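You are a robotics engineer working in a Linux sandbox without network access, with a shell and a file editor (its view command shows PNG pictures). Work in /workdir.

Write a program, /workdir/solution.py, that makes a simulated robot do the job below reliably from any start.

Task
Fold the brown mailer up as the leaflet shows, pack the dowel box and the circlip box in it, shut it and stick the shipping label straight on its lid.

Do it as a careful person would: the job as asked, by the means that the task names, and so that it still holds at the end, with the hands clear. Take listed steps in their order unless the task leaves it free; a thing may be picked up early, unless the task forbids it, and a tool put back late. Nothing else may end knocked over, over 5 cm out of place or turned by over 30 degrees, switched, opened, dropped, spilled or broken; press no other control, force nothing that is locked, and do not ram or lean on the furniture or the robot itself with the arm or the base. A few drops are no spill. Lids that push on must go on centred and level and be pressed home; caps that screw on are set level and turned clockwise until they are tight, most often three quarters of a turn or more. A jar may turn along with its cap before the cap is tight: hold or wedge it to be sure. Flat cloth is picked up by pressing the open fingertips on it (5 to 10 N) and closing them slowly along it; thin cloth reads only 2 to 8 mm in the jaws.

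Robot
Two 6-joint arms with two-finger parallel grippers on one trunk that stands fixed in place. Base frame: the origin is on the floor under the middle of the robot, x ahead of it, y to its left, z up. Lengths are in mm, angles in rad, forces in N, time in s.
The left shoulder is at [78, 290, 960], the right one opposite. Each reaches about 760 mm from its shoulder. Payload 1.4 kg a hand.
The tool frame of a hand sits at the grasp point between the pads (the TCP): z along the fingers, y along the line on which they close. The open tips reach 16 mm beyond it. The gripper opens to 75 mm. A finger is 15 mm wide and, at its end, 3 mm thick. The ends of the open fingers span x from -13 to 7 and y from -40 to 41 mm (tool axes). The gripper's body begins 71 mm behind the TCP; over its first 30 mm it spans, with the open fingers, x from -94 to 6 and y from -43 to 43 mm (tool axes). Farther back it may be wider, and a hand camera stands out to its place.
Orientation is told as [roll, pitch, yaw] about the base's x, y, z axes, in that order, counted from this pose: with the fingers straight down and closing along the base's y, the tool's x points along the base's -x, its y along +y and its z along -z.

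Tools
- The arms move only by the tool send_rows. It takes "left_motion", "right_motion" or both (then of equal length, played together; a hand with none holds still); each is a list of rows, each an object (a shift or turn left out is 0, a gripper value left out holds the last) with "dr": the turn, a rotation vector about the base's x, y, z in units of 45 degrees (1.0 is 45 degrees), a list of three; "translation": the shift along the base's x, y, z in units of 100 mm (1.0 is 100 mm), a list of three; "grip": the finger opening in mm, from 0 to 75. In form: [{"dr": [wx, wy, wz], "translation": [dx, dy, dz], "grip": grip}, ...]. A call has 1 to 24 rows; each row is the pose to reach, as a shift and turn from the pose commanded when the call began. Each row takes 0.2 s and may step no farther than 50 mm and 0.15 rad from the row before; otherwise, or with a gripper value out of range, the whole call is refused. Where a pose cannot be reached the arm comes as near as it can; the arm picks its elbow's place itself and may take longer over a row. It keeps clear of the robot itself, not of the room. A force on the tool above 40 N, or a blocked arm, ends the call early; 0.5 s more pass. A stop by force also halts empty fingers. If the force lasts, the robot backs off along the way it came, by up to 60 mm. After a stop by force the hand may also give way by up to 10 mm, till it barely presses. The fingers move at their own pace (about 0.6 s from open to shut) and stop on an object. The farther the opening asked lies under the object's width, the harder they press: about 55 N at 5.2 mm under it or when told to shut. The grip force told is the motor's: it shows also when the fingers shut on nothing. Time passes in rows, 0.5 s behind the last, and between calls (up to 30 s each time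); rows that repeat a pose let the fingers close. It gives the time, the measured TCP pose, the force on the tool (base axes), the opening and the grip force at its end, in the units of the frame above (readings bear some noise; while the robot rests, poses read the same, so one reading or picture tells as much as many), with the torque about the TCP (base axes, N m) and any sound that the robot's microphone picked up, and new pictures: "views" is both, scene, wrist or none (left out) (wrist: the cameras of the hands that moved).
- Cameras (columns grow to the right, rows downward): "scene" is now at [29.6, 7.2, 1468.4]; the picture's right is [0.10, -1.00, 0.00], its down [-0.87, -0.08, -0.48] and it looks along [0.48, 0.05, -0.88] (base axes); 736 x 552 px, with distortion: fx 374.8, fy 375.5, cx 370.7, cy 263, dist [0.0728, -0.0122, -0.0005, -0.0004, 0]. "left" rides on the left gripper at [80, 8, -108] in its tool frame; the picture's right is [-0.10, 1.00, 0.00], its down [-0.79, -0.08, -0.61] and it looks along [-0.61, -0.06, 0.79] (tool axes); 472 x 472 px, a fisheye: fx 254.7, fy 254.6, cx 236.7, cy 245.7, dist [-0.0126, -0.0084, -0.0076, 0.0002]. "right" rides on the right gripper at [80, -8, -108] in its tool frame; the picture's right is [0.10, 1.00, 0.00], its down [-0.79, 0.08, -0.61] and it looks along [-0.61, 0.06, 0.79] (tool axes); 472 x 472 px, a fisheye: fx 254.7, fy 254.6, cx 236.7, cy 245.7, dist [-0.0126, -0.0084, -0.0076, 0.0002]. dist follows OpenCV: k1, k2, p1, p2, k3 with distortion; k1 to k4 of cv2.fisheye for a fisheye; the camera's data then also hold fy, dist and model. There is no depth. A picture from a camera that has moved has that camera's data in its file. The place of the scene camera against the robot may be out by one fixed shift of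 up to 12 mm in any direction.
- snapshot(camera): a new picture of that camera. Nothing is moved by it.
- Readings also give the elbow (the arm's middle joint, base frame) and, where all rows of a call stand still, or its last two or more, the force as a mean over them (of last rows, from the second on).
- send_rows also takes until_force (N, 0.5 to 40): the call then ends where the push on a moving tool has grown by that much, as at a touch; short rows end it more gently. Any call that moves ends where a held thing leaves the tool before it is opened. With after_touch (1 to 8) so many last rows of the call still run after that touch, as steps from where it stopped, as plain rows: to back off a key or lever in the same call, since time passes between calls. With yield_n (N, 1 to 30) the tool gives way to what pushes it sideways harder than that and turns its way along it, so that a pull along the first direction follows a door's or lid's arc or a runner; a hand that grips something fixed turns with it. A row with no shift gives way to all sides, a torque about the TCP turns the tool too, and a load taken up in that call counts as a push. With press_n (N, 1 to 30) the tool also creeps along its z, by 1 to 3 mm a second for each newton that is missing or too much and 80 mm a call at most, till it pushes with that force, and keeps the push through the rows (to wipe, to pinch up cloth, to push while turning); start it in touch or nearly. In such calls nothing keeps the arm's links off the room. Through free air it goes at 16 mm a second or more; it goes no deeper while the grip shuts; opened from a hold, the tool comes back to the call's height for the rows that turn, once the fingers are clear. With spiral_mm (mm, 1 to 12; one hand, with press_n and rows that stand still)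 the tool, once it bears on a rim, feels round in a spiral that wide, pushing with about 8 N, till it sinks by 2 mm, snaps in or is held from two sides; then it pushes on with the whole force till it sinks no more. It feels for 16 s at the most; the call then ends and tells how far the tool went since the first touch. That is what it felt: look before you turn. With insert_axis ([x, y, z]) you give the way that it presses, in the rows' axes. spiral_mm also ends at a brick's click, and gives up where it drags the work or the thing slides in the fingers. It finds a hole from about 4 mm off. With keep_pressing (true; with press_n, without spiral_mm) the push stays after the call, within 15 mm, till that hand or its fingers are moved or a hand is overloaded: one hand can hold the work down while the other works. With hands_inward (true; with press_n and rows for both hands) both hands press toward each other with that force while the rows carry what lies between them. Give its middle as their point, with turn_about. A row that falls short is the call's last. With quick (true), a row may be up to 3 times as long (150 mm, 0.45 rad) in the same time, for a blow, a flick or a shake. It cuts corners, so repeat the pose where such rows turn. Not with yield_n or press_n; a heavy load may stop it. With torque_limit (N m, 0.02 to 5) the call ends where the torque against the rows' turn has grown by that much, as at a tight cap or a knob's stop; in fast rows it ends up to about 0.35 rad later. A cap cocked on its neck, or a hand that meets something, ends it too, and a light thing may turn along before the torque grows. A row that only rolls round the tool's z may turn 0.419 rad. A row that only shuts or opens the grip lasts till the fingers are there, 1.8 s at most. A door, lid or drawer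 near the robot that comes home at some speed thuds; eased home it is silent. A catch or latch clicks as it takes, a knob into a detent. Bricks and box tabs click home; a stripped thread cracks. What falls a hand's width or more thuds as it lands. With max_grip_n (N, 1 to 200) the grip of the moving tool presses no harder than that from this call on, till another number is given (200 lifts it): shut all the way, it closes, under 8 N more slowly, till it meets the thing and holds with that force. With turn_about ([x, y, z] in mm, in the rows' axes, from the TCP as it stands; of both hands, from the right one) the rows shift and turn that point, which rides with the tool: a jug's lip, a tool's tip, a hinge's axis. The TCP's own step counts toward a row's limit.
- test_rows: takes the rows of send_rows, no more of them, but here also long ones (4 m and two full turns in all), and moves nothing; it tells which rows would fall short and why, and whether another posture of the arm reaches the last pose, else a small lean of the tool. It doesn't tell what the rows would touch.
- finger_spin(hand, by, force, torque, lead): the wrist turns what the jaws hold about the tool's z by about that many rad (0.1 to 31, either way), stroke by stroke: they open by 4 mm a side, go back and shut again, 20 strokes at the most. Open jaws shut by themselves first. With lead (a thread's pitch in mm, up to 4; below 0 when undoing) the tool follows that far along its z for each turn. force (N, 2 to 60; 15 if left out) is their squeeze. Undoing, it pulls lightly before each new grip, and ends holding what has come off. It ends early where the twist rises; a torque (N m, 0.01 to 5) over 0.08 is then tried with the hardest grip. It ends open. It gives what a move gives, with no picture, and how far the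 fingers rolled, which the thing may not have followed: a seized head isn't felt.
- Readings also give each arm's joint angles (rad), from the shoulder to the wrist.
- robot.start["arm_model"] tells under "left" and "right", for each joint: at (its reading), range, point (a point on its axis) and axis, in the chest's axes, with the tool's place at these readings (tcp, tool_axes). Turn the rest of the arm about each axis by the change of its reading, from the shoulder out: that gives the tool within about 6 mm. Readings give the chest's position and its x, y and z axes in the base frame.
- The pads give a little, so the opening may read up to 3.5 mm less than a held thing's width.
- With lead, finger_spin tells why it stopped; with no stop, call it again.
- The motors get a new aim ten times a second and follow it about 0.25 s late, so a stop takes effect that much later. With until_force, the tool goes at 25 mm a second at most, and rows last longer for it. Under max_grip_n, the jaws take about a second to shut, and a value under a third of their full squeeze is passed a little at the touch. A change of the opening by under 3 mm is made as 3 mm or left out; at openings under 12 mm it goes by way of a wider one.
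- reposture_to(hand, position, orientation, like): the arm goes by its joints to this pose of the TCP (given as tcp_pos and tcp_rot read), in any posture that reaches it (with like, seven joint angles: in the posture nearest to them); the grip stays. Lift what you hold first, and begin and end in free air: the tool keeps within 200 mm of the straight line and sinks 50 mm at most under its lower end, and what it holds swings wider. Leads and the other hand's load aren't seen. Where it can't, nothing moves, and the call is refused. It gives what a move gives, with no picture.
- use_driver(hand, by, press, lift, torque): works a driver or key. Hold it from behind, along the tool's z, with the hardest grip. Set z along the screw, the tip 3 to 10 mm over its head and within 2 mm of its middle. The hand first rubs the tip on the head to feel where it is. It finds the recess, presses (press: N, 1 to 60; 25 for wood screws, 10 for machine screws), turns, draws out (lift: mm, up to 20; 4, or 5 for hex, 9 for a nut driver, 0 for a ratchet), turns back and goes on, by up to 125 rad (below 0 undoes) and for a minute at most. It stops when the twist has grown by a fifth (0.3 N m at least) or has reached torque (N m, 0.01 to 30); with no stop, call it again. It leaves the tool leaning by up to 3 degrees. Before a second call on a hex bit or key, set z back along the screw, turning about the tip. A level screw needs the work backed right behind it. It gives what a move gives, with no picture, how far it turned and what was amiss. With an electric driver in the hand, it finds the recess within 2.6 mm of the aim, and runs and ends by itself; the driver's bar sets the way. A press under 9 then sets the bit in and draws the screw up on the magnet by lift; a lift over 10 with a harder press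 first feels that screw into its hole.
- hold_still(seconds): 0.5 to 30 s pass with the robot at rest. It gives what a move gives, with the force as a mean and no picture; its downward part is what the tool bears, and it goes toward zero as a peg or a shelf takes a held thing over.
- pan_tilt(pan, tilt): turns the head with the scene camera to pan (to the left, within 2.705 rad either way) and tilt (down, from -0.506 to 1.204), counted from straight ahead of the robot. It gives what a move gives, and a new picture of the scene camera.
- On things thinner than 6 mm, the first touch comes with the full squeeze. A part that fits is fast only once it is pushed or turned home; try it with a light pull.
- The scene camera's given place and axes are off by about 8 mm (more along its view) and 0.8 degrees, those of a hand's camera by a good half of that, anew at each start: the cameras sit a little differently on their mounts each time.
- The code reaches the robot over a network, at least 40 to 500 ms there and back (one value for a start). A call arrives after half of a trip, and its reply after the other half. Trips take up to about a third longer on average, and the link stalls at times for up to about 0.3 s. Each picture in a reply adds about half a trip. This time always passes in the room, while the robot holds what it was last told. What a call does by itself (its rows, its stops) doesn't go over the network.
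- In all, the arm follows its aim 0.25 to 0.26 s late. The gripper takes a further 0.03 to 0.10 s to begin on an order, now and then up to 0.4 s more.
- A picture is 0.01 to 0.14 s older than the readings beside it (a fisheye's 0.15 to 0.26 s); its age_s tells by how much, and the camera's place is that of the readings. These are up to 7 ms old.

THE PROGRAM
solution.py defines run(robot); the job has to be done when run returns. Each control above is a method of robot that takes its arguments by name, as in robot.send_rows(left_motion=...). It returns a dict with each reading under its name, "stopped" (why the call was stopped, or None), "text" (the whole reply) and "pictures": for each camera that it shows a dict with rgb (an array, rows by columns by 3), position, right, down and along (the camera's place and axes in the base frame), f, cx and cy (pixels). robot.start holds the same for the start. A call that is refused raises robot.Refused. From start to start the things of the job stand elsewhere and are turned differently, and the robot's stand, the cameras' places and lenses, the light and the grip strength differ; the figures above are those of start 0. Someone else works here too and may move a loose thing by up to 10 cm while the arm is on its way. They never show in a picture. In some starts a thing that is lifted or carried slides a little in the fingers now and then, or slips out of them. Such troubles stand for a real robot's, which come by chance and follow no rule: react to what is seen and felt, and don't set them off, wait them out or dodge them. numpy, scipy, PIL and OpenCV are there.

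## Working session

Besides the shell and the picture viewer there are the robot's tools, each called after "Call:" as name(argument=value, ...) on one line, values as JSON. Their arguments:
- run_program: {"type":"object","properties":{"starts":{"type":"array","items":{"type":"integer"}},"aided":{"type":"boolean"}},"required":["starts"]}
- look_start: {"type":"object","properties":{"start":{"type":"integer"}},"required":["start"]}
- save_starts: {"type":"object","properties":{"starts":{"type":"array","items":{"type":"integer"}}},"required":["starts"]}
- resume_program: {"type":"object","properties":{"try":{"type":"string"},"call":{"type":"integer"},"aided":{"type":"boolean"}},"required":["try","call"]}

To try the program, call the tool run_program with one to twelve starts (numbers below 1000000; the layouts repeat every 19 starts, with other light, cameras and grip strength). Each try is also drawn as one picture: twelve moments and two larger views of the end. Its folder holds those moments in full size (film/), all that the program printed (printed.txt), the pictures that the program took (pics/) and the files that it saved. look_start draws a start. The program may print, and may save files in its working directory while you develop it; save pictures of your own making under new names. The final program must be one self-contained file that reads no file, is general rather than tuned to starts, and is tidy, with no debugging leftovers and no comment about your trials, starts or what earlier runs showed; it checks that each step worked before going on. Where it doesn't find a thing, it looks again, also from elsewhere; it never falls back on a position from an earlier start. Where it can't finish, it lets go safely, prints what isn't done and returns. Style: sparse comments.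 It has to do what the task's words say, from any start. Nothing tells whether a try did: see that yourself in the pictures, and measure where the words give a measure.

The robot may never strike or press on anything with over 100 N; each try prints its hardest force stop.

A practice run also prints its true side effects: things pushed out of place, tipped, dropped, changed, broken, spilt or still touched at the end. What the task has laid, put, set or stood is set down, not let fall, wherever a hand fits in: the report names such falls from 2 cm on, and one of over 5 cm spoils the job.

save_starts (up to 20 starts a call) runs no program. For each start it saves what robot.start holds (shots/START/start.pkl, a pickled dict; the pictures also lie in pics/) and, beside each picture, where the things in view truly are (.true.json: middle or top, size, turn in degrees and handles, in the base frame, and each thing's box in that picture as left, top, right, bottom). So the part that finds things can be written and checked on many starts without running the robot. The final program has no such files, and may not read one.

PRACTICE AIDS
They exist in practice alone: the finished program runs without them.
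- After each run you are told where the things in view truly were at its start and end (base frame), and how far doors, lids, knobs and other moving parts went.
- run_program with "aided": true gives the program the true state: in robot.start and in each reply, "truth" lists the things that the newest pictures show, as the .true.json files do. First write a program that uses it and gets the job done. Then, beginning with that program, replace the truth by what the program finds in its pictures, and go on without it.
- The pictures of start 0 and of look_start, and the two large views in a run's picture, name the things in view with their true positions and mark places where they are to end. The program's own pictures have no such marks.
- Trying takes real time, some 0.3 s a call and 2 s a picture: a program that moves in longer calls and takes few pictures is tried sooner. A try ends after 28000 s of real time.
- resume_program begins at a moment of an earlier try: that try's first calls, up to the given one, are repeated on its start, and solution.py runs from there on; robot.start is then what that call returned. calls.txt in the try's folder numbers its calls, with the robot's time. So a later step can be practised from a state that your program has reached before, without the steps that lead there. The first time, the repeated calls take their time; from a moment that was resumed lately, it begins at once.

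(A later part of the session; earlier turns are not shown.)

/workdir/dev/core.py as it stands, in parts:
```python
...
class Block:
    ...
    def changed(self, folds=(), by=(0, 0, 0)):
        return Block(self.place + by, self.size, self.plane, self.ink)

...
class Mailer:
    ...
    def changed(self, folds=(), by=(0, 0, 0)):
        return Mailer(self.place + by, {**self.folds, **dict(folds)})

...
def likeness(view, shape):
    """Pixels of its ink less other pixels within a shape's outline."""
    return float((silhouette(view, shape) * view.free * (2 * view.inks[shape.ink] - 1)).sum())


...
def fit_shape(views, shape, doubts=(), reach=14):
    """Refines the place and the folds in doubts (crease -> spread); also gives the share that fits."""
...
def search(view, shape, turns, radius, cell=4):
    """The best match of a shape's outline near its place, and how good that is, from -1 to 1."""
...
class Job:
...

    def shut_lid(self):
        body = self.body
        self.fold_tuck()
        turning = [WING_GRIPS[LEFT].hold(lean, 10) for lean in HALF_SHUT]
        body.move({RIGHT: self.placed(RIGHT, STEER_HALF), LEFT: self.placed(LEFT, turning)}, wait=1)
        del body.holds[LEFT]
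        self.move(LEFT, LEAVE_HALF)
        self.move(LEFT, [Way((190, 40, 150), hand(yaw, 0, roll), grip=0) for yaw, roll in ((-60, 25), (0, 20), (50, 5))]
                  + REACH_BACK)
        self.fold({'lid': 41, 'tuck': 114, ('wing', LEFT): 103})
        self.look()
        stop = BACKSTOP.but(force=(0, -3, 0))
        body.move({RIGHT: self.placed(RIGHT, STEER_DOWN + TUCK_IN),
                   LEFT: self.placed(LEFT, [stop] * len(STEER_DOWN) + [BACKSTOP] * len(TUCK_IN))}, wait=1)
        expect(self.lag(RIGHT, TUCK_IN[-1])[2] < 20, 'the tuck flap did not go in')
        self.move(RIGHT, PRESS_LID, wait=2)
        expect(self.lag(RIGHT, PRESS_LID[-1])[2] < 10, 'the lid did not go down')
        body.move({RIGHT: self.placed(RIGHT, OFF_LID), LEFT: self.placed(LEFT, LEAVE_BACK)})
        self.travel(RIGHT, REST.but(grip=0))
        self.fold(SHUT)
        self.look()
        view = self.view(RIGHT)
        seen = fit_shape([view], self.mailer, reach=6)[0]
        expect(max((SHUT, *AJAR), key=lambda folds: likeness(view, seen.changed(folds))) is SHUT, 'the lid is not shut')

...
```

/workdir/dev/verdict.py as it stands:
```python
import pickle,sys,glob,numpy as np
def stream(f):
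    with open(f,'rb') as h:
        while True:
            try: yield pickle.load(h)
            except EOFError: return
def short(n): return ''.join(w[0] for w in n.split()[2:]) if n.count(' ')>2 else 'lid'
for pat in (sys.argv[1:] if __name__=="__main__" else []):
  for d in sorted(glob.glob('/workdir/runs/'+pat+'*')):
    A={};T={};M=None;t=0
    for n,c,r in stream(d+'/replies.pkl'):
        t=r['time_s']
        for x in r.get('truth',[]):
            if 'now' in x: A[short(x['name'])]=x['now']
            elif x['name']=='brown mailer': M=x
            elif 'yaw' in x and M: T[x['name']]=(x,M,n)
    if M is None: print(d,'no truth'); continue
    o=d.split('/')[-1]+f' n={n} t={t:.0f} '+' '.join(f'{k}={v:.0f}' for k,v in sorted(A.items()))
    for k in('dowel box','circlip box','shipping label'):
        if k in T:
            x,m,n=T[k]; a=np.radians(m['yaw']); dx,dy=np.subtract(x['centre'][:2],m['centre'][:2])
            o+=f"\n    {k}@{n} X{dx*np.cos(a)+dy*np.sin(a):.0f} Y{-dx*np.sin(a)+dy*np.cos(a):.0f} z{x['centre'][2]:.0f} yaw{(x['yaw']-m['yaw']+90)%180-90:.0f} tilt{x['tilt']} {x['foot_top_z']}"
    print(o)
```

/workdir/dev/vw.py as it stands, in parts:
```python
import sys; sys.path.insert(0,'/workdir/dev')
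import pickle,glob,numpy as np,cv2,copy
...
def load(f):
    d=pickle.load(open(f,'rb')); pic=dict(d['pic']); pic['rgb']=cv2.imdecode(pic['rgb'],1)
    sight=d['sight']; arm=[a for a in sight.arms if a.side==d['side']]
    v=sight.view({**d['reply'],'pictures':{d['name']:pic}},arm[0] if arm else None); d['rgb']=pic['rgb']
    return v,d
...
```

View /tmp/a.png

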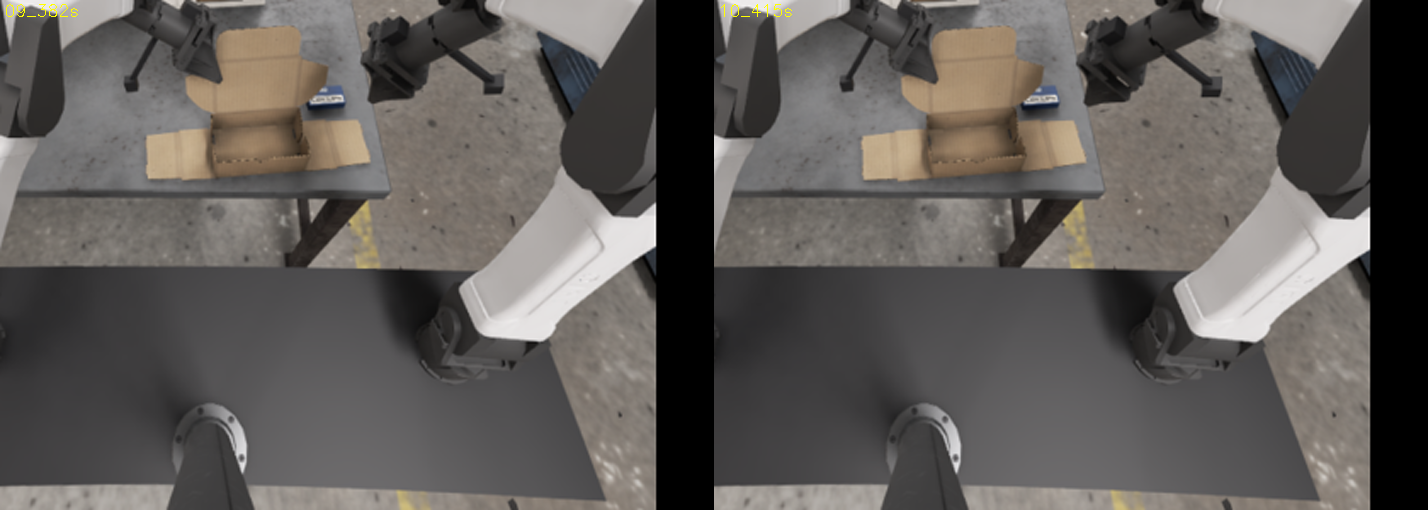

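```bash
cd /workdir && grep -n "AJAR\|^SHUT\|PRESS_LID\|TUCK_IN\|OFF_LID\|^REST" src/[c-h]*.py; sed -n '/def likeness/,/^$/p' src/*.py; grep -h -A1 "shut_lid R\[ *[5-9]\. *-2[0-9]\. *7[0-9]" runs/11[348]_*/log.txt | grep -v "^--" | cut -c1-75 | paste - - | sed 's/shut_lid//g' | head -50
```

```text
src/g_paths.py:40:REST = Way((195, -10, 140), hand(65, -28), pace=45)
src/g_paths.py:301:TUCK_IN = [on_top(76, 30, 44, 3), on_top(82, 18, 50, 4)]
src/g_paths.py:302:PRESS_LID = [on_top(86, 12, 50, 8, 84), on_top(90, 8, 50, 13, 86)]
src/g_paths.py:303:OFF_LID = [on_top(88, 8, 50, 0, 86, 15), on_top(62, 8, 50, 0, 86, 25)]
src/h_plan.py:78:                    STEER_DOWN[::4], [PRESS_LID[-1], dab(0, 25)])
def likeness(view, shape):
    """Pixels of its ink less other pixels within a shape's outline."""
    return float((silhouette(view, shape) * view.free * (2 * view.inks[shape.ink] - 1)).sum())

346  R[  7. -25.  75.] lag[ 4.  1. -2.] f[0. 0. 1.] g49.7 L[-0. 59.	347  R[  8. -32.  64.] lag[ 9. -5. -6.] f[ 1. -1. 13.] g49.7 M419,-
311  R[  7. -25.  75.] lag[-1.  3.  1.] f[-0.  2.  2.] g50.5 L[-0. 	312  R[  7. -32.  64.] lag[ 8. -8. -6.] f[ 1. -1. 15.] g50.5 M357,-
305  R[  8. -25.  75.] lag[ 4.  2. -0.] f[1. 0. 2.] g50.1 L[ 0. 59.	306  R[  8. -32.  64.] lag[10. -5. -6.] f[ 1. -2. 13.] g50.1 M371,-
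296  R[  8. -25.  75.] lag[ 5. -1. -3.] f[-1.  2.  2.] g50.5 L[ 0. 	297  R[  8. -32.  64.] lag[11. -5. -6.] f[ 2. -2. 13.] g50.5 M377,-
326  R[  7. -25.  75.] lag[ 7. -3. -7.] f[-0.  0.  2.] g49.7 L[ 0. 	327  R[  7. -32.  64.] lag[10. -4. -7.] f[ 1. -2. 14.] g49.7 M377,7
302  R[  8. -25.  75.] lag[ 5. 10.  4.] f[0. 1. 3.] g49.7 L[ 0. 59.	303  R[  7. -32.  64.] lag[ 6. 15.  4.] f[ 2.  3. 14.] g49.0 M382,-
289  R[  8. -25.  75.] lag[ 6. -3. -4.] f[1. 0. 2.] g50.4 L[ 0. 59.	290  R[  8. -32.  64.] lag[ 8. -5. -6.] f[ 1. -1. 15.] g50.4 M365,-
319  R[  7. -25.  75.] lag[ 6.  1. -4.] f[1. 0. 2.] g50.2 L[ 0. 59.	320  R[  7. -32.  64.] lag[11. -2. -5.] f[ 2. -2. 14.] g50.1 M380,-
339  R[  8. -25.  75.] lag[ 2. 10.  5.] f[1. 1. 4.] g49.7 L[-0. 59.	340  R[  7. -32.  64.] lag[2. 9. 4.] f[ 2.  2. 17.] g49.1 M365,-74,
279  R[  8. -25.  75.] lag[ 8. -3. -7.] f[ 1. -0.  2.] g50.5 L[ 0. 	280  R[  8. -32.  64.] lag[12. -6. -8.] f[ 2. -0. 13.] g50.5 M396,5
355  R[  7. -25.  75.] lag[ 5. -0. -1.] f[-0.  1.  2.] g50.0 L[ 0. 	356  R[  7. -32.  64.] lag[10. -6. -6.] f[ 2. -2. 13.] g50.0 M419,-
389  R[  7. -25.  75.] lag[ 4.  0. -2.] f[-0.  0.  1.] g49.6 L[-0. 	390  R[  7. -32.  64.] lag[ 7. -4. -5.] f[ 1.  0. 13.] g49.6 M420,-
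302  R[  7. -25.  75.] lag[ 4.  3. -0.] f[-0.  1.  1.] g49.8 L[-0. 	303  R[  8. -32.  64.] lag[ 9. -3. -7.] f[ 1. -1. 10.] g49.8 M379,-
327  R[  8. -25.  75.] lag[ 4. -2. -4.] f[-0.  0.  2.] g50.4 L[ 0. 	328  R[  8. -32.  64.] lag[ 9. -8. -7.] f[ 0. -1. 12.] g50.4 M399,-
289  R[  8. -25.  75.] lag[ 3.  0. -2.] f[1. 1. 1.] g49.8 L[ 0. 59.	290  R[  8. -32.  64.] lag[ 8. -6. -6.] f[-0. -0. 11.] g49.8 M379,-
310  R[  8. -25.  75.] lag[ 4. -1. -2.] f[ 0. -1.  2.] g49.8 L[ 0. 	311  R[  8. -32.  64.] lag[ 9. -4. -6.] f[ 0. -1. 12.] g49.8 M404,-
322  R[  7. -25.  75.] lag[ 4.  2. -1.] f[0. 0. 2.] g49.8 L[-0. 59.	323  R[  8. -32.  64.] lag[11. -5. -6.] f[ 1. -2. 14.] g49.8 M381,-
280  R[  8. -25.  75.] lag[2. 9. 4.] f[1. 0. 5.] g50.7 L[ 0. 59. 42	281  R[  7. -32.  64.] lag[ 3. 12.  4.] f[ 1.  2. 12.] g50.3 M418,-
305  R[  8. -25.  75.] lag[ 3.  0. -2.] f[ 1. -0.  2.] g50.4 L[-0. 	306  R[  7. -32.  64.] lag[ 8. -7. -6.] f[ 1. -1. 14.] g50.4 M365,-
307  R[  8. -25.  75.] lag[ 4. -1. -3.] f[1. 1. 2.] g49.8 L[-0. 59.	308  R[  8. -32.  64.] lag[10. -7. -6.] f[ 2. -1. 12.] g49.8 M385,-
323  R[  8. -25.  75.] lag[ 4.  2. -3.] f[-0. -1.  2.] g50.5 L[ 0. 	324  R[  7. -32.  64.] lag[ 9. -6. -7.] f[ 1. -0. 12.] g50.5 M394,-
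302  R[  8. -25.  75.] lag[ 5. -1. -4.] f[1. 0. 1.] g50.5 L[ 0. 59.	303  R[  8. -32.  64.] lag[10. -4. -5.] f[ 1. -2. 12.] g50.5 M386,-
328  R[  8. -25.  75.] lag[ 4.  1. -1.] f[-1.  0.  1.] g50.7 L[ 0. 	329  R[  8. -32.  64.] lag[ 9. -5. -6.] f[ 1. -2. 12.] g50.4 M380,-
324  R[  8. -25.  75.] lag[ 6.  1. -3.] f[1. 0. 2.] g49.9 L[ 0. 59.	325  R[  8. -32.  64.] lag[12. -5. -8.] f[ 1. -1. 11.] g49.9 M396,-
300  R[  8. -25.  75.] lag[ 4. -2. -3.] f[-1.  2.  1.] g50.4 L[ 0. 	301  R[  8. -32.  64.] lag[10. -7. -7.] f[ 1. -1. 12.] g50.2 M383,-
298  R[  7. -25.  75.] lag[ 4. -0. -3.] f[-0. -0.  2.] g50.3 L[ 0. 	299  R[  7. -32.  64.] lag[ 9. -6. -6.] f[ 1. -1. 13.] g50.3 M378,-
315  R[  8. -25.  75.] lag[ 4. -0. -2.] f[-0.  0.  2.] g50.2 L[ 0. 	316  R[  8. -32.  64.] lag[ 8. -3. -5.] f[ 1. -0. 12.] g50.2 M371,-
321  R[  8. -25.  75.] lag[ 4. -0. -2.] f[1. 1. 2.] g50.6 L[ 0. 59.	322  R[  7. -32.  64.] lag[10. -8. -7.] f[ 2. -2. 14.] g50.6 M368,-
285  R[  8. -25.  75.] lag[ 4. -2. -5.] f[ 0. -1.  4.] g49.9 L[ 0. 	286  R[  8. -32.  64.] lag[10. -4. -7.] f[ 1. -1. 13.] g49.9 M396,7
303  R[  8. -25.  75.] lag[ 4.  1. -3.] f[0. 0. 2.] g49.5 L[ 0. 59.	304  R[  8. -32.  64.] lag[10. -4. -7.] f[ 1. -0. 12.] g49.5 M375,0
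309  R[  8. -25.  75.] lag[ 4. -2. -4.] f[-0.  1.  1.] g49.8 L[ 0. 	310  R[  8. -32.  64.] lag[ 9. -6. -6.] f[ 1. -1. 14.] g49.8 M391,-
281  R[  8. -25.  75.] lag[ 3. -1. -3.] f[0. 1. 2.] g50.3 L[ 0. 59.	282  R[  8. -32.  64.] lag[ 8. -8. -7.] f[ 2. -0. 12.] g50.3 M405,-
295  R[  8. -25.  75.] lag[ 5.  1. -3.] f[ 0. -1.  2.] g50.4 L[ 0. 	296  R[  8. -32.  64.] lag[12. -5. -6.] f[ 2. -2. 14.] g50.4 M371,-
368  R[  7. -25.  75.] lag[ 5.  1. -3.] f[0. 1. 1.] g50.2 L[ 0. 59.	369  R[  8. -32.  64.] lag[6. 6. 5.] f[ 2. -2. 15.] g50.2 M438,-21,
```

```bash
cd /workdir && cat > /tmp/ajar.py <<'E'
import sys; sys.path.insert(0,'/workdir/dev')
from vw import *
for d in sorted(glob.glob('/workdir/runs/118_*')+glob.glob('/workdir/runs/114_*')):
    for f in sorted(glob.glob(d+'/v3*r.pkl')):
        x=pickle.load(open(f,'rb'))
        if not x['where'].endswith('shut_lid/view'): continue
        v,x=load(f)
        seen=fit_shape([v],x['mailer'],reach=6)[0]
        base=likeness(v,seen.changed(SHUT))
        print(d[-8:],round(x['A']['lid']),round(base),[round(100*likeness(v,seen.changed({'lid':a,'tuck':178-a}))/base) for a in (86,82,80,78,72)])
E
python /tmp/ajar.py
```

```text
(no output)
```

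```bash
cd /workdir && grep -H -A9 "shut_lid R\[ *[5-9]\. *-25\. *75\.\] lag\[ *[0-9]\. *\(9\|10\)\." runs/11[348]_*/log.txt | cut -c1-200; python dev/verdict.py 113 114 | grep -v "^    [dc]" | cut -c1-150; sed -n 270,311p src/g_paths.py; grep -n "AJAR" src/*.py
```

```text
runs/113_start128/log.txt:302 shut_lid R[  8. -25.  75.] lag[ 5. 10.  4.] f[0. 1. 3.] g49.7 L[ 0. 59. 42.] lag[-3. -3. -4.] f[-0. -1.  0.] g0.0 M382,-32,-90 fw=88 lid=72 tf=101
runs/113_start128/log.txt-303 shut_lid R[  7. -32.  64.] lag[ 6. 15.  4.] f[ 2.  3. 14.] g49.0 M382,-32,-90 lid=81 tf=96
runs/113_start128/log.txt-304 shut_lid R[  7. -21. 104.] lag[ 3. -4. -6.] f[-0.  1. -1.] g49.7 L[-190.   70.  110.] lag[-2. -5. -7.] f[ 1. -0. -1.] g0.0 M371,-30,-91 
runs/113_start128/log.txt-306   fit card [372. -29. -91.] share 0.93 err 1.1,1.0,-0.0  [1]
runs/113_start128/log.txt-307   fit card [374. -32. -92.] share 0.88 err 2.8,-1.8,-0.7  [1]
runs/113_start128/log.txt-307   like 90 88 7982
runs/113_start128/log.txt-307   like 72 90 7630
runs/113_start128/log.txt-307   like 60 75 6644
runs/113_start128/log.txt-307   like 60 10 6095
runs/113_start128/log.txt-307 == 11 the label t=706 real=1565
--
runs/113_start131/log.txt:339 shut_lid R[  8. -25.  75.] lag[ 2. 10.  5.] f[1. 1. 4.] g49.7 L[-0. 59. 42.] lag[-4. -2. -6.] f[1. 1. 0.] g0.0 M370,-75,-100 lid=73 tf=101
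runs/113_start131/log.txt-340 shut_lid R[  7. -32.  64.] lag[2. 9. 4.] f[ 2.  2. 17.] g49.1 M365,-74,-100 fw=86 lid=82 tf=95
runs/113_start131/log.txt-341 shut_lid R[  8. -21. 104.] lag[ 1. -3. -6.] f[-0. -0. -1.] g49.7 L[-190.   70.  110.] lag[-4. -3. -7.] f[ 1.  3. -0.] g0.0 M359,-73,-99 
runs/113_start131/log.txt-343   fit card [ 349.  -74. -101.] share 0.99 err -10.0,-1.1,-1.6  [1]
runs/113_start131/log.txt-344   fit card [ 350.  -75. -101.] share 0.89 err -9.0,-2.2,-2.3  [1]
runs/113_start131/log.txt-344   like 90 88 8280
runs/113_start131/log.txt-344   like 72 90 7819
runs/113_start131/log.txt-344   like 60 75 6833
runs/113_start131/log.txt-344   like 60 10 6199
runs/113_start131/log.txt-344 == 11 the label t=849 real=1931
--
runs/114_start140/log.txt:280 shut_lid R[  8. -25.  75.] lag[2. 9. 4.] f[1. 0. 5.] g50.7 L[ 0. 59. 42.] lag[-1. -2. -0.] f[0. 1. 0.] g0.0 M418,-13,-93 fw=88 llw=103 lid=73 tf=102
runs/114_start140/log.txt-281 shut_lid R[  7. -32.  64.] lag[ 3. 12.  4.] f[ 1.  2. 12.] g50.3 M418,-13,-93 lid=82 tf=95
runs/114_start140/log.txt-282 shut_lid R[  8. -21. 104.] lag[ 3.  0. -4.] f[ 0. -1. -1.] g51.1 L[-190.   70.  110.] lag[ 1. -6. -4.] f[ 0. -0. -0.] g0.0 M407,-14,-93 
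runs/114_start140/log.txt-285   fit card [402. -12. -93.] share 0.85 err -4.7,1.7,0.3  [1]
runs/114_start140/log.txt-286   fit card [403. -14. -93.] share 0.90 err -3.9,-0.1,-0.3  [1]
runs/114_start140/log.txt-286   like 90 88 8826
runs/114_start140/log.txt-286   like 72 90 8441
runs/114_start140/log.txt-286   like 60 75 7418
runs/114_start140/log.txt-286   like 60 10 7462
runs/114_start140/log.txt-286 == 11 the label t=688 real=1464
113_start100 n=396 t=879 bw=91 fw=89 lbe=90 lfe=90 lid=92 liw=92 llw=103 low=90 lwt=88 rbe=90 rfe=90 riw=91 rlw=103 row=90 rwt=88 tf=88
    shipping label@396 X18 Y4 z802 yaw1 tilt2 [800.0, 804.0]
113_start112 n=361 t=859 bw=91 fw=89 lbe=90 lfe=90 lid=91 liw=99 llw=103 low=90 lwt=80 rbe=90 rfe=90 riw=95 rlw=103 row=90 rwt=85 tf=88
    shipping label@361 X21 Y1 z802 yaw-1 tilt3 [800.0, 804.0]
113_start118 n=355 t=762 bw=91 fw=89 lbe=90 lfe=90 lid=91 liw=95 llw=103 low=90 lwt=85 rbe=90 rfe=90 riw=98 rlw=103 row=90 rwt=81 tf=88
    shipping label@355 X20 Y1 z802 yaw0 tilt3 [800.0, 804.0]
113_start119 n=154 t=370 bw=61 fw=88 lbe=-2 lfe=-42 lid=-25 liw=-0 llw=0 low=1 lwt=0 rbe=87 rfe=-42 riw=-0 rlw=-1 row=0 rwt=0 tf=0
    shipping label@111 X-431 Y-80 z815 yaw-6 tilt0 [815.0, 816.0]
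113_start126 n=346 t=741 bw=91 fw=89 lbe=90 lfe=90 lid=92 liw=93 llw=103 low=90 lwt=86 rbe=90 rfe=90 riw=87 rlw=103 row=90 rwt=92 tf=88
    shipping label@346 X12 Y-0 z802 yaw1 tilt3 [800.0, 804.0]
113_start127 n=376 t=870 bw=91 fw=89 lbe=90 lfe=90 lid=92 liw=93 llw=103 low=90 lwt=86 rbe=90 rfe=90 riw=87 rlw=103 row=90 rwt=93 tf=88
    shipping label@376 X18 Y6 z802 yaw-1 tilt3 [800.0, 804.0]
113_start128 n=352 t=792 bw=91 fw=89 lbe=90 lfe=90 lid=92 liw=92 llw=103 low=90 lwt=87 rbe=90 rfe=90 riw=92 rlw=103 row=90 rwt=87 tf=88
    shipping label@352 X20 Y4 z802 yaw0 tilt3 [800.0, 804.0]
113_start129 n=339 t=731 bw=91 fw=89 lbe=90 lfe=90 lid=92 liw=94 llw=103 low=90 lwt=85 rbe=90 rfe=90 riw=87 rlw=103 row=90 rwt=93 tf=88
    shipping label@339 X15 Y-0 z802 yaw0 tilt3 [800.0, 804.0]
113_start130 n=369 t=883 bw=91 fw=89 lbe=90 lfe=90 lid=92 liw=88 llw=103 low=90 lwt=91 rbe=90 rfe=90 riw=90 rlw=103 row=90 rwt=90 tf=88
    shipping label@369 X19 Y4 z802 yaw0 tilt3 [800.0, 804.0]
113_start131 n=389 t=936 bw=91 fw=89 lbe=90 lfe=90 lid=91 liw=88 llw=103 low=90 lwt=92 rbe=90 rfe=90 riw=91 rlw=102 row=90 rwt=89 tf=88
    shipping label@389 X21 Y5 z802 yaw-1 tilt3 [800.0, 804.0]
113_start132 n=329 t=765 bw=91 fw=89 lbe=90 lfe=90 lid=92 liw=96 llw=103 low=90 lwt=83 rbe=90 rfe=90 riw=87 rlw=103 row=90 rwt=92 tf=88
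    shipping label@329 X21 Y4 z802 yaw-1 tilt3 [800.0, 804.0]
113_start138 n=405 t=951 bw=91 fw=89 lbe=90 lfe=90 lid=92 liw=92 llw=103 low=90 lwt=88 rbe=90 rfe=90 riw=98 rlw=103 row=90 rwt=81 tf=88
    shipping label@405 X17 Y4 z802 yaw1 tilt3 [800.0, 804.0]
114_start119 n=439 t=996 bw=91 fw=89 lbe=90 lfe=90 lid=91 liw=87 llw=103 low=90 lwt=93 rbe=90 rfe=90 riw=94 rlw=103 row=90 rwt=86 tf=88
    shipping label@439 X18 Y7 z802 yaw1 tilt3 [800.0, 804.0]
114_start133 n=352 t=745 bw=91 fw=89 lbe=90 lfe=90 lid=91 liw=89 llw=103 low=90 lwt=90 rbe=90 rfe=90 riw=94 rlw=102 row=90 rwt=85 tf=88
    shipping label@352 X20 Y1 z802 yaw0 tilt3 [800.0, 804.0]
114_start134 n=377 t=808 bw=91 fw=89 lbe=90 lfe=90 lid=91 liw=95 llw=103 low=90 lwt=84 rbe=90 rfe=90 riw=98 rlw=100 row=90 rwt=81 tf=88
    shipping label@377 X17 Y2 z802 yaw1 tilt3 [800.0, 804.0]
114_start135 n=339 t=798 bw=91 fw=89 lbe=90 lfe=90 lid=91 liw=88 llw=103 low=90 lwt=92 rbe=90 rfe=90 riw=92 rlw=103 row=90 rwt=87 tf=88
    shipping label@339 X15 Y1 z802 yaw0 tilt3 [800.0, 804.0]
114_start136 n=360 t=778 bw=91 fw=89 lbe=90 lfe=90 lid=91 liw=91 llw=103 low=90 lwt=88 rbe=90 rfe=90 riw=95 rlw=102 row=90 rwt=84 tf=88
    shipping label@360 X15 Y3 z802 yaw1 tilt3 [800.0, 804.0]
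114_start137 n=324 t=595 bw=91 fw=91 lbe=90 lfe=90 lid=-24 liw=88 llw=-1 low=90 lwt=92 rbe=90 rfe=90 riw=99 rlw=-1 row=90 rwt=80 tf=0
    shipping label@324 X-265 Y40 z815 yaw24 tilt0 [815.0, 816.0]
114_start139 n=374 t=814 bw=91 fw=89 lbe=90 lfe=90 lid=91 liw=97 llw=103 low=90 lwt=82 rbe=90 rfe=90 riw=89 rlw=103 row=90 rwt=91 tf=88
    shipping label@374 X23 Y5 z802 yaw-3 tilt3 [800.0, 804.0]
114_start140 n=332 t=770 bw=91 fw=89 lbe=90 lfe=90 lid=91 liw=90 llw=103 low=90 lwt=90 rbe=90 rfe=90 riw=89 rlw=103 row=90 rwt=90 tf=88
    shipping label@332 X22 Y3 z802 yaw0 tilt3 [800.0, 804.0]
114_start141 n=355 t=739 bw=91 fw=89 lbe=90 lfe=90 lid=91 liw=94 llw=103 low=90 lwt=85 rbe=90 rfe=90 riw=98 rlw=103 row=90 rwt=82 tf=88
    shipping label@355 X18 Y3 z802 yaw1 tilt3 [800.0, 804.0]
114_start142 n=357 t=832 bw=91 fw=89 lbe=90 lfe=90 lid=91 liw=92 llw=103 low=90 lwt=88 rbe=90 rfe=90 riw=89 rlw=103 row=90 rwt=90 tf=88
    shipping label@357 X22 Y1 z802 yaw0 tilt3 [800.0, 804.0]
114_start143 n=375 t=851 bw=91 fw=89 lbe=90 lfe=90 lid=92 liw=98 llw=103 low=90 lwt=81 rbe=90 rfe=90 riw=99 rlw=103 row=90 rwt=81 tf=88
    shipping label@375 X16 Y4 z802 yaw0 tilt3 [800.0, 804.0]
114_start144 n=352 t=778 bw=91 fw=89 lbe=90 lfe=90 lid=91 liw=94 llw=103 low=90 lwt=86 rbe=90 rfe=90 riw=98 rlw=101 row=90 rwt=81 tf=88
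    shipping label@352 X17 Y2 z802 yaw0 tilt3 [800.0, 804.0]

def tucking(angle, force=0, opening=68, radius=38):
    """The front finger behind the tuck flap, at that angle about its crease."""
    return Way(TUCK_CREASE + radius * back(90 + angle), lid_hand(0, 42), pad(opening), opening,
               force * back(180 + np.clip(angle - 5, 0, 105)), 10)


def steering(lean, turned, reach, slant, force):
    """The open jaws span the crease between lid and tuck flap and keep it folded."""
    flap = lean - 58
    span = reach * cosd(turned - flap) / cosd(lean - turned)
    opening = reach * sind(turned - flap) + span * sind(lean - turned) + 4
    push = rx(lean) @ (0, -1, 0) * np.interp(lean, (0, 60), (2, 3.5)) * force / 5 + back(flap) * force
    return Way(on_lid(lean, 15, 104.5 - span, -1.5), lid_hand(turned, slant), pad(opening, -1), opening, push, 7)


def on_top(lean, turned, opening, force=0, along=80, pace=6):
    return Way(on_lid(lean, 7.5, along, -1.5), lid_hand(turned, 30), pad(opening, -1), opening, -force * UP, pace)


WINGS = {side: wing_paths(grip) for side, grip in WING_GRIPS.items()}
REACH_TUCK = [tucking(-26, radius=41).but(by, pace=30) for by in ((115, 0, -12), (55, 4, -7), TCP)]
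HALF_SHUT = (10.5, 21, 31.5, 42)
STEER_HALF = [steering(a, 0.3 * a, 36 - 0.06 * a, 42 - 0.15 * a, 5 - 0.05 * a) for a in HALF_SHUT]
LEAVE_HALF = [WING_GRIPS[LEFT].way(42, *w, pace=20) for w in (
    (0, 0, 0), (0, 0, 1.5, 12), (19, 4, 4.5, 20), (74, 19, -1.5, 24), (114, 19, -31.5, 24))]
BACKSTOP = Way((0, 59, 42), lid_hand(-12, 42), grip=0, pace=7)
REACH_BACK = [BACKSTOP.but((120, 26, 48)), BACKSTOP.but((30, 26, 15), pace=30), BACKSTOP.but((0, 20, 0), pace=30)]
LEAVE_BACK = [BACKSTOP.but((20, 20, 10), pace=25), BACKSTOP.but((190, 11, 68), pace=25)]
STEER_DOWN = [steering(*w, 5) for w in ((44, 14, 33, 35), (52, 21, 32, 33), (58, 26, 30, 32), (65, 32, 29, 30),
                                        (73, 38, 27, 30))]
TUCK_IN = [on_top(76, 30, 44, 3), on_top(82, 18, 50, 4)]
PRESS_LID = [on_top(86, 12, 50, 8, 84), on_top(90, 8, 50, 13, 86)]
OFF_LID = [on_top(88, 8, 50, 0, 86, 15), on_top(62, 8, 50, 0, 86, 25)]

# The boxes and the label.

BOXES = {'dowel box': ((85, 50, 17), 'green', (27, 6, -90)), 'circlip box': ((75, 45, 18), 'blue', (-33, 6, -90))}
PACKING_PITCH = -22
LABEL_SIZE, FEEDER_TOP, LABEL_SPOT = (60, 80, 0), 815.0, vec(20, 0, HEIGHT)
LAID = vec(19, 4, 1.5)        # where a label that will lie right is seen while its near end is still held up
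WATCH = REST.but((10, 50, 0))
src/i_job.py:4:SHUT, *AJAR = ({'lid': lid, 'tuck': tuck} for lid, tuck in ((90, 88), (72, 90), (60, 75), (60, 10)))
src/i_job.py:612:        expect(max((SHUT, *AJAR), key=lambda folds: likeness(view, seen.changed(folds))) is SHUT, 'the lid is not shut')
```

```bash
cd /workdir && for d in 113_start128 113_start131 114_start140; do sed -n '/== 11/,$p' runs/$d/log.txt | grep "lid=" | cut -c1-170; done; sed -n 616,725p src/i_job.py; sed -n '/^def dab/,/^$/p' src/g_paths.py; sed -n 1,60p src/i_job.py
```

```text
317 stick_label/lay_label L[ 20. -25.  69.] lag[1. 2. 9.] f[-0.  1.  2.] g0.3 M371,-30,-91 lid=88 tf=91
323 stick_label L[ 20. -25.  69.] lag[0. 1. 5.] f[-1.  0.  1.] g8.8 M371,-31,-91 lid=91 tf=88
352 == end liw=92 lfe=90 lwt=87 low=90 fw=89 riw=92 rwt=87 row=90 rfe=90 rbe=90 bw=91 lbe=90 llw=103 rlw=103 lid=92 tf=88 {'dowel box': ([373.0, -59.0, 751.0], 178.0, 0),
354 stick_label/lay_label L[ 20. -25.  69.] lag[-1.  3.  8.] f[-1.  0.  1.] g0.3 M358,-73,-99 fw=89 lid=90 tf=90
389 == end riw=91 rwt=89 rbe=90 rlw=102 row=90 lfe=90 low=90 lwt=92 liw=88 rfe=90 fw=89 bw=91 lid=91 lbe=90 tf=88 llw=103 {'dowel box': ([358.0, -102.0, 751.0], -9.0, 0),
302 stick_label/press/press R[20. 25. 63.] lag[0. 1. 2.] f[0. 1. 7.] g0.0 M408,-15,-92 lid=85
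304 stick_label L[-30. -49. 114.] lag[ 1. -0. -2.] f[2. 1. 0.] g8.6 M408,-15,-92 lid=90 tf=89
332 == end rfe=90 riw=89 rwt=90 fw=89 row=90 lfe=90 liw=90 lwt=90 low=90 lbe=90 bw=91 rbe=90 llw=103 lid=91 rlw=103 tf=88 {'dowel box': ([410.0, -40.0, 751.0], 176.0, 0),
    def take_label(self):
        body, (heading, slope, *_) = self.body, self.label_grasp
        self.park([LEFT])
        self.label = self.find_label(self.view())
        ways = [way.placed(self.label.frame) for way in taking_label(heading, slope)]
        body.travel({LEFT: ways[0]}, TABLE + 165)
        body.move({LEFT: ways[1:3]}, wait=1)
        body.move({LEFT: ways[3:4]}, wait=3)
        body.move({LEFT: ways[4:]}, wait=1)

    def label_on_lid(self):
        """The label's place in the mailer's frame, if it lies on the lid."""
        views = [self.view(), self.view(RIGHT)]
        label = Block((*LABEL_SPOT[:2], 0), LABEL_SIZE, self.mailer.frame @ shift(0, 0, HEIGHT), 'paper')
        starts = [label] + [search(view, label, range(-30, 31, 5), 30, 2)[0] for view in views]
        label, share = max((fit_shape(views, start, reach=8) for start in starts), key=lambda fit: fit[1])
        return label.place if share > 0.4 and max(likeness(view, label) for view in views) > 120 else None

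    def lay_label(self):
        """Lays the held label straight on the lid; gives the frame of the hand's path, if the label is there."""
        heading, _, slope, _ = self.label_grasp
        self.look()
        self.travel(RIGHT, WATCH)
        T = self.mailer.frame
        lay = laying_label(heading, slope)
        self.body.travel({LEFT: lay[0].placed(T)}, TABLE + 160)
        for last in (False, False, True):
            self.body.move({LEFT: [way.placed(T) for way in lay]}, wait=1)
            place = self.label_on_lid()
            if place is not None and (last or (abs(place - LAID) < (12, 8, 5)).all()):
                return T
            self.body.move({LEFT: [way.placed(T) for way in lay[::-1]]})
            if place is None:
                return None
            T = T @ planar(LAID, 0) @ inverse(planar(place, 0))

    def stick_label(self):
        body, (heading, _, slope, _) = self.body, self.label_grasp
        for _ in range(3):
            self.take_label()
            T = self.lay_label()
            if T is not None:
                break
        else:
            raise Unfinished('the label did not come along')
        self.press(RIGHT, dab(0, 25))
        opened, *away = (way.placed(T) for way in leaving_label(heading, slope))
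        body.move({LEFT: [opened]}, wait=3, share=0)
        body.move({LEFT: away}, share=0)
        self.release(RIGHT)
        self.travel(RIGHT, WATCH)
        self.park([LEFT], 150)
        for x, y in ((0, 0), (-18, -28), (18, -28), (18, 28), (-18, 28)):
            self.press(RIGHT, dab(x, y), 75)
            self.release(RIGHT)
        self.travel(RIGHT, WATCH)
        self.look()
        place = self.label_on_lid()
        self.park()
        expect(place is not None and abs(place[2]) < 10, 'the label is not straight on the lid')

    def let_go(self):
        """Sets down a box that is still held, opens the hands where they are and lifts them away."""
        body = self.body
        body.holds.clear()
        if any(map(self.holds_box, self.boxes)) and body.reading(RIGHT, 'grip_force') > 10:
            body.call('send_rows', right_motion=[{'translation': [0, 0, -row / 10]} for row in range(1, 19)],
                      until_force=8)
            body.aims = {side: arm.read_pose(body.reply) for side, arm in body.arms.items()}
        for side in SIDES:
            T = body.pose(side)
            here = Way(apply(T, TIP), T[:3, :3], grip=min(body.gap(side) + 25, 75), pace=15)
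            body.move({side: [here]}, wait=2)
            body.move({side: [here.but(-40 * T[:3, 2]), here.but(60 * UP - 40 * T[:3, 2])]})

    def steps(self):
        return [('finding the things', self.survey), ('making room', self.clear_table),
                ('bringing the mailer within reach', self.drag_blank), ('the front wall', self.raise_front),
                ('the back wall', self.raise_back), ('the ears', self.fold_ears), ('one side', self.first_side),
                ('the other side', self.second_side), ('packing', self.pack), ('the wings', self.fold_wings),
                ('shutting the lid', self.shut_lid), ('the label', self.stick_label)]


def run(robot):
    job = Job(robot)
    steps = job.steps()
    for done, (_, step) in enumerate(steps):
        try:
            step()
        except (Unfinished, robot.Refused, ValueError) as trouble:
            print(f'Stopped because {trouble}. Not done: ' + ', '.join(name for name, _ in steps[done:]) + '.')
            with suppress(Unfinished, robot.Refused):
                job.let_go()
            return
    print('The mailer is folded, packed, shut and labelled.')
def dab(x, y, force=8):
    return Way(LABEL_SPOT + (x, y, 0), hand(90, -30, 12), grip=0, force=-force * UP)

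# ---------------------------------------------------------------- the job

ONE_LAYER, TWO_LAYERS = (1.0, 3.9), (3.3, 8.0)
SHUT, *AJAR = ({'lid': lid, 'tuck': tuck} for lid, tuck in ((90, 88), (72, 90), (60, 75), (60, 10)))
HEAD_TILT = 1.08


def expect(condition, trouble):
    if not condition:
        raise Unfinished(trouble)


class Job:
    """The steps of the job. `first` is the hand that begins the folding."""

    def __init__(self, robot):
        self.body = Body(robot)
        self.sight = Sight(list(self.body.arms.values()))
        self.mailer = self.room = self.label = self.first = self.label_grasp = None
        self.boxes, self.pinches, self.exits = {}, {}, {}

    # ---- moving in the mailer's frame

    def placed(self, side, ways):
        return [way.placed(self.mailer.frame, side) for way in ways]

    def move(self, side, ways, wait=0):
        self.body.move({side: self.placed(side, ways)}, wait)

    def travel(self, side, way, height=110):
        self.body.travel({side: way.placed(self.mailer.frame, side)}, TABLE + height)

    def lag(self, side, way):
        return self.body.lag(side, *self.placed(side, [way])) @ self.mailer.frame[:3, :3] * (side, 1, 1)

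    def rest(self, side):
        self.travel(side, REST)

    def pinch(self, side, ways, layers=ONE_LAYER):
        self.move(side, ways, wait=3)
        return layers[0] < self.body.gap(side) < layers[1]

    def press(self, side, way, height=100):
        self.travel(side, way.but(12 * UP, force=TCP), height)
        self.body.holds[side] = self.body.press(side, way.placed(self.mailer.frame, side))
        self.exits[side] = [way.but(force=TCP, pace=20), way.but(28 * UP, force=TCP, pace=20)]

    def hold(self, side, way, leave):
        """The hand, which has pinched the card, takes over the holding."""
        self.pinches[side], self.exits[side] = way, leave
        self.renew_hold(side)

    def renew_hold(self, side):
        self.body.holds[side], = self.placed(side, [self.pinches[side]])
        self.body.move({side: [self.body.holds[side]]}, wait=1)

    def release(self, side):
        if self.body.holds.pop(side, None):
            self.move(side, self.exits.pop(side))
```

```bash
cd /workdir && python - <<'E'
import glob,re
for d in sorted(glob.glob('runs/11[348]_*')):
    L=[l for l in open(d+'/log.txt') if 'stick_label/press/press' in l]
    o=[]
    for l in L:
        m=re.search(r'R\[(.*?)\] lag\[(.*?)\] f\[(.*?)\]',l); P,lag,f=([float(x) for x in g.split()] for g in m.groups())
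        o.append((P[0],P[1],P[2]+lag[2],f[2]))
    print(d[5:],' '.join('%d,%d:%d(%d)'%x for x in o[1::2]))
E
```

```text
113_start100 20,25:61(10) 20,0:62(6) 2,-28:60(8) 38,-28:59(8) 38,28:61(10) 2,28:62(8)
113_start112 20,25:61(9) 20,0:61(7) 2,-28:60(10) 38,-28:60(7) 38,28:62(7) 2,28:62(6)
113_start118 20,25:62(9) 20,0:61(6) 2,-28:60(10) 38,-28:60(7) 38,28:61(7) 2,28:62(7)
113_start119 
113_start126 20,25:62(6) 20,0:61(7) 2,-28:60(10) 38,-28:59(10) 38,28:61(6) 2,28:62(9)
113_start127 20,25:61(8) 20,0:60(8) 2,-28:59(11) 38,-28:59(7) 38,28:62(5) 2,28:62(8)
113_start128 20,25:61(7) 20,0:59(8) 2,-28:59(9) 38,-28:59(7) 38,28:61(8) 2,28:61(8)
113_start129 20,25:62(6) 20,0:61(9) 2,-28:60(10) 38,-28:60(8) 38,28:62(8) 2,28:62(8)
113_start130 20,25:62(8) 20,0:62(9) 2,-28:60(9) 38,-28:60(11) 38,28:62(8) 2,28:62(9)
113_start131 20,25:62(6) 20,0:61(6) 2,-28:59(10) 38,-28:61(5) 38,28:62(7) 2,28:62(8)
113_start132 20,25:60(8) 20,0:59(7) 2,-28:57(12) 38,-28:58(8) 38,28:58(9) 2,28:60(8)
113_start138 20,25:62(10) 20,0:61(5) 2,-28:59(9) 38,-28:59(9) 38,28:63(7) 2,28:62(9)
114_start119 20,25:61(6) 20,0:61(8) 2,-28:60(9) 38,-28:59(6) 38,28:62(8) 2,28:61(6)
114_start133 20,25:61(10) 20,0:60(10) 2,-28:59(8) 38,-28:60(8) 38,28:61(8) 2,28:61(7)
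114_start134 20,25:61(7) 20,0:59(7) 2,-28:58(11) 38,-28:58(8) 38,28:60(8) 2,28:60(8)
114_start135 20,25:61(9) 20,0:61(9) 2,-28:59(9) 38,-28:60(8) 38,28:61(7) 2,28:61(7)
114_start136 20,25:61(7) 20,0:61(7) 2,-28:60(9) 38,-28:60(9) 38,28:62(10) 2,28:62(8)
114_start137 
114_start139 20,25:61(6) 20,0:61(6) 2,-28:60(12) 38,-28:60(7) 38,28:61(8) 2,28:62(9)
114_start140 20,25:65(7) 20,0:61(8) 2,-28:61(9) 38,-28:61(6) 38,28:61(9) 2,28:62(9)
114_start141 20,25:62(8) 20,0:61(8) 2,-28:60(8) 38,-28:59(7) 38,28:61(8) 2,28:62(7)
114_start142 20,25:62(10) 20,0:61(7) 2,-28:60(10) 38,-28:61(8) 38,28:62(9) 2,28:61(8)
114_start143 20,25:61(8) 20,0:60(6) 2,-28:59(8) 38,-28:59(8) 38,28:60(9) 2,28:61(8)
114_start144 20,25:62(8) 20,0:61(7) 2,-28:61(8) 38,-28:61(7) 38,28:62(6) 2,28:62(7)
118_start145 20,25:63(7) 20,0:61(8) 2,-28:60(8) 38,-28:61(6) 38,28:62(9) 2,28:62(6)
118_start146 20,25:61(7) 20,0:60(7) 2,-28:59(8) 38,-28:58(8) 38,28:60(9) 2,28:60(9)
118_start147 20,25:61(6) 20,0:60(7) 2,-28:59(10) 38,-28:59(7) 38,28:61(8) 2,28:61(9)
118_start148 20,25:61(9) 20,0:61(9) 2,-28:60(8) 38,-28:60(7) 38,28:61(11) 2,28:63(6)
118_start149 20,25:62(8) 20,0:61(8) 2,-28:61(8) 38,-28:61(9) 38,28:62(10) 2,28:63(8)
118_start150 20,25:61(10) 20,0:61(8) 2,-28:59(7) 38,-28:60(6) 38,28:61(8) 2,28:62(6)
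118_start151 20,25:61(8) 20,0:59(6) 2,-28:59(8) 38,-28:59(10) 38,28:62(6) 2,28:60(10)
118_start152 20,25:61(7) 20,0:59(7) 2,-28:58(8) 38,-28:59(8) 38,28:60(8) 2,28:61(10)
118_start153 20,25:61(10) 20,0:60(9) 2,-28:58(10) 38,-28:59(10) 38,28:60(8) 2,28:60(10)
118_start154 20,25:60(6) 20,0:60(7) 2,-28:59(10) 38,-28:59(8) 38,28:60(8) 2,28:61(6)
118_start156 20,25:63(8) 20,0:61(7) 2,-28:61(8) 38,-28:61(8) 38,28:62(7) 2,28:61(8)
118_start157 20,25:66(6) 20,0:68(8) 2,-28:72(8) 38,-28:72(7) 38,28:65(7) 2,28:65(10)
```

```bash
cd /workdir && cat > /tmp/boxstat.py <<'E'
import sys,glob,re,numpy as np
sys.path.insert(0,'dev')
from verdict import stream
rows=[]
for d in sorted(glob.glob('runs/11[348]_*')):
    L=open(d+'/log.txt').read().split('\n'); want={}
    for i,l in enumerate(L):
        m=re.match(r'(\d+) .*pack_box/put_box R\[(.*?)\] lag\[(.*?)\].* g4',l)
        if m and 'fit' in L[i-1]:
            P,lag=([float(x) for x in g.split()] for g in m.groups()[1:]); f=re.search(r'fit (\w+) \[(.*?)\] share (\S+)',L[i-1])
            want[int(m.group(1))]=(f.group(1),float(f.group(2).split()[0]),float(f.group(3)),P[1],lag[1])
    M=None; end={}
    for n,c,r in stream(d+'/replies.pkl'):
        for x in r.get('truth',[]):
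            if x['name']=='brown mailer': M=x
        for x in r.get('truth',[]):
            if x['name'] in('dowel box','circlip box'):
                a=np.radians(M['yaw']); dx,dy=np.subtract(x['centre'][:2],M['centre'][:2]); Y=-dx*np.sin(a)+dy*np.cos(a)
                k='green' if x['name'][0]=='d' else 'blue'; end[k]=Y
                if n-1 in want and want[n-1][0]==k: want[n-1]+=(Y,)
    for w in want.values():
        if len(w)==6: rows.append((d[-3:],*w,end[w[0]]))
for k in('green','blue'):
    R=[r for r in rows if r[1]==k]; A=np.array([r[2:] for r in R])
    used=A[:,0]*(A[:,1]>.4)
    print(k,len(R),'Y',A[:,4].mean().round(1),A[:,4].std().round(1),A[:,4].min().round(),A[:,4].max().round(),'uncorrected',(A[:,4]-used).mean().round(1),(A[:,4]-used).std().round(1),'drift',np.sort((A[:,5]-A[:,4]).round()))
    print(' '.join('%s:%.0f/%.2f>%.0f'%(r[0],r[2],r[3],r[6]) for r in R))
E
python /tmp/boxstat.py
```

```text
green 34 Y 5.1 2.8 -4.0 9.0 uncorrected 2.7 3.7 drift [-5. -5. -4. -4. -4. -4. -4. -3. -3. -3. -2. -2. -2. -2. -2. -2. -2. -1.
 -1. -1. -1. -1. -1. -0. -0.  0.  0. -0.  1.  1.  1.  2.  2.  2.]
100:3/0.49>9 112:0/0.84>4 118:2/0.80>6 126:-1/0.87>3 127:1/0.87>3 128:1/0.49>5 129:-0/0.68>6 130:3/0.67>7 131:-3/0.87>3 132:1/0.76>7 138:1/0.69>7 119:4/0.44>9 133:6/0.34>1 134:13/0.73>4 135:6/0.51>8 136:7/0.34>2 139:2/0.41>7 140:2/0.77>6 141:4/0.41>8 142:3/0.67>5 143:3/0.62>5 144:3/0.67>6 145:2/0.71>4 146:3/0.79>4 147:3/0.41>4 148:2/0.65>7 149:3/0.70>5 150:2/0.63>4 151:4/0.59>8 152:6/0.44>8 153:7/0.37>0 154:7/0.40>9 156:4/0.48>2 157:6/0.45>-4
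blue 34 Y 4.5 1.9 0.0 8.0 uncorrected 2.8 1.8 drift [-5. -4. -4. -4. -4. -3. -3. -3. -3. -3. -2. -2. -2. -2. -2. -2. -1. -1.
 -1. -1. -1. -1. -1.  0.  0. -0.  0. -0.  1.  1.  1.  2.  2.  5.]
100:5/0.41>6 112:1/0.51>4 118:2/0.83>5 126:1/0.75>5 127:-0/0.84>3 128:2/0.83>1 129:-2/0.54>3 130:2/0.56>6 131:-2/0.60>2 132:-1/0.72>5 138:1/0.64>6 119:2/0.62>5 133:2/0.61>5 134:2/0.67>3 135:3/0.44>7 136:2/0.50>5 139:2/0.61>5 140:2/0.70>4 141:-0/0.82>5 142:1/0.67>5 143:4/0.58>8 144:1/0.60>7 145:3/0.58>7 146:2/0.69>4 147:2/0.76>3 148:4/0.54>7 149:6/0.65>6 150:2/0.71>2 151:3/0.65>5 152:2/0.61>5 153:1/0.73>1 154:2/0.62>3 156:2/0.82>5 157:7/0.40>0
```

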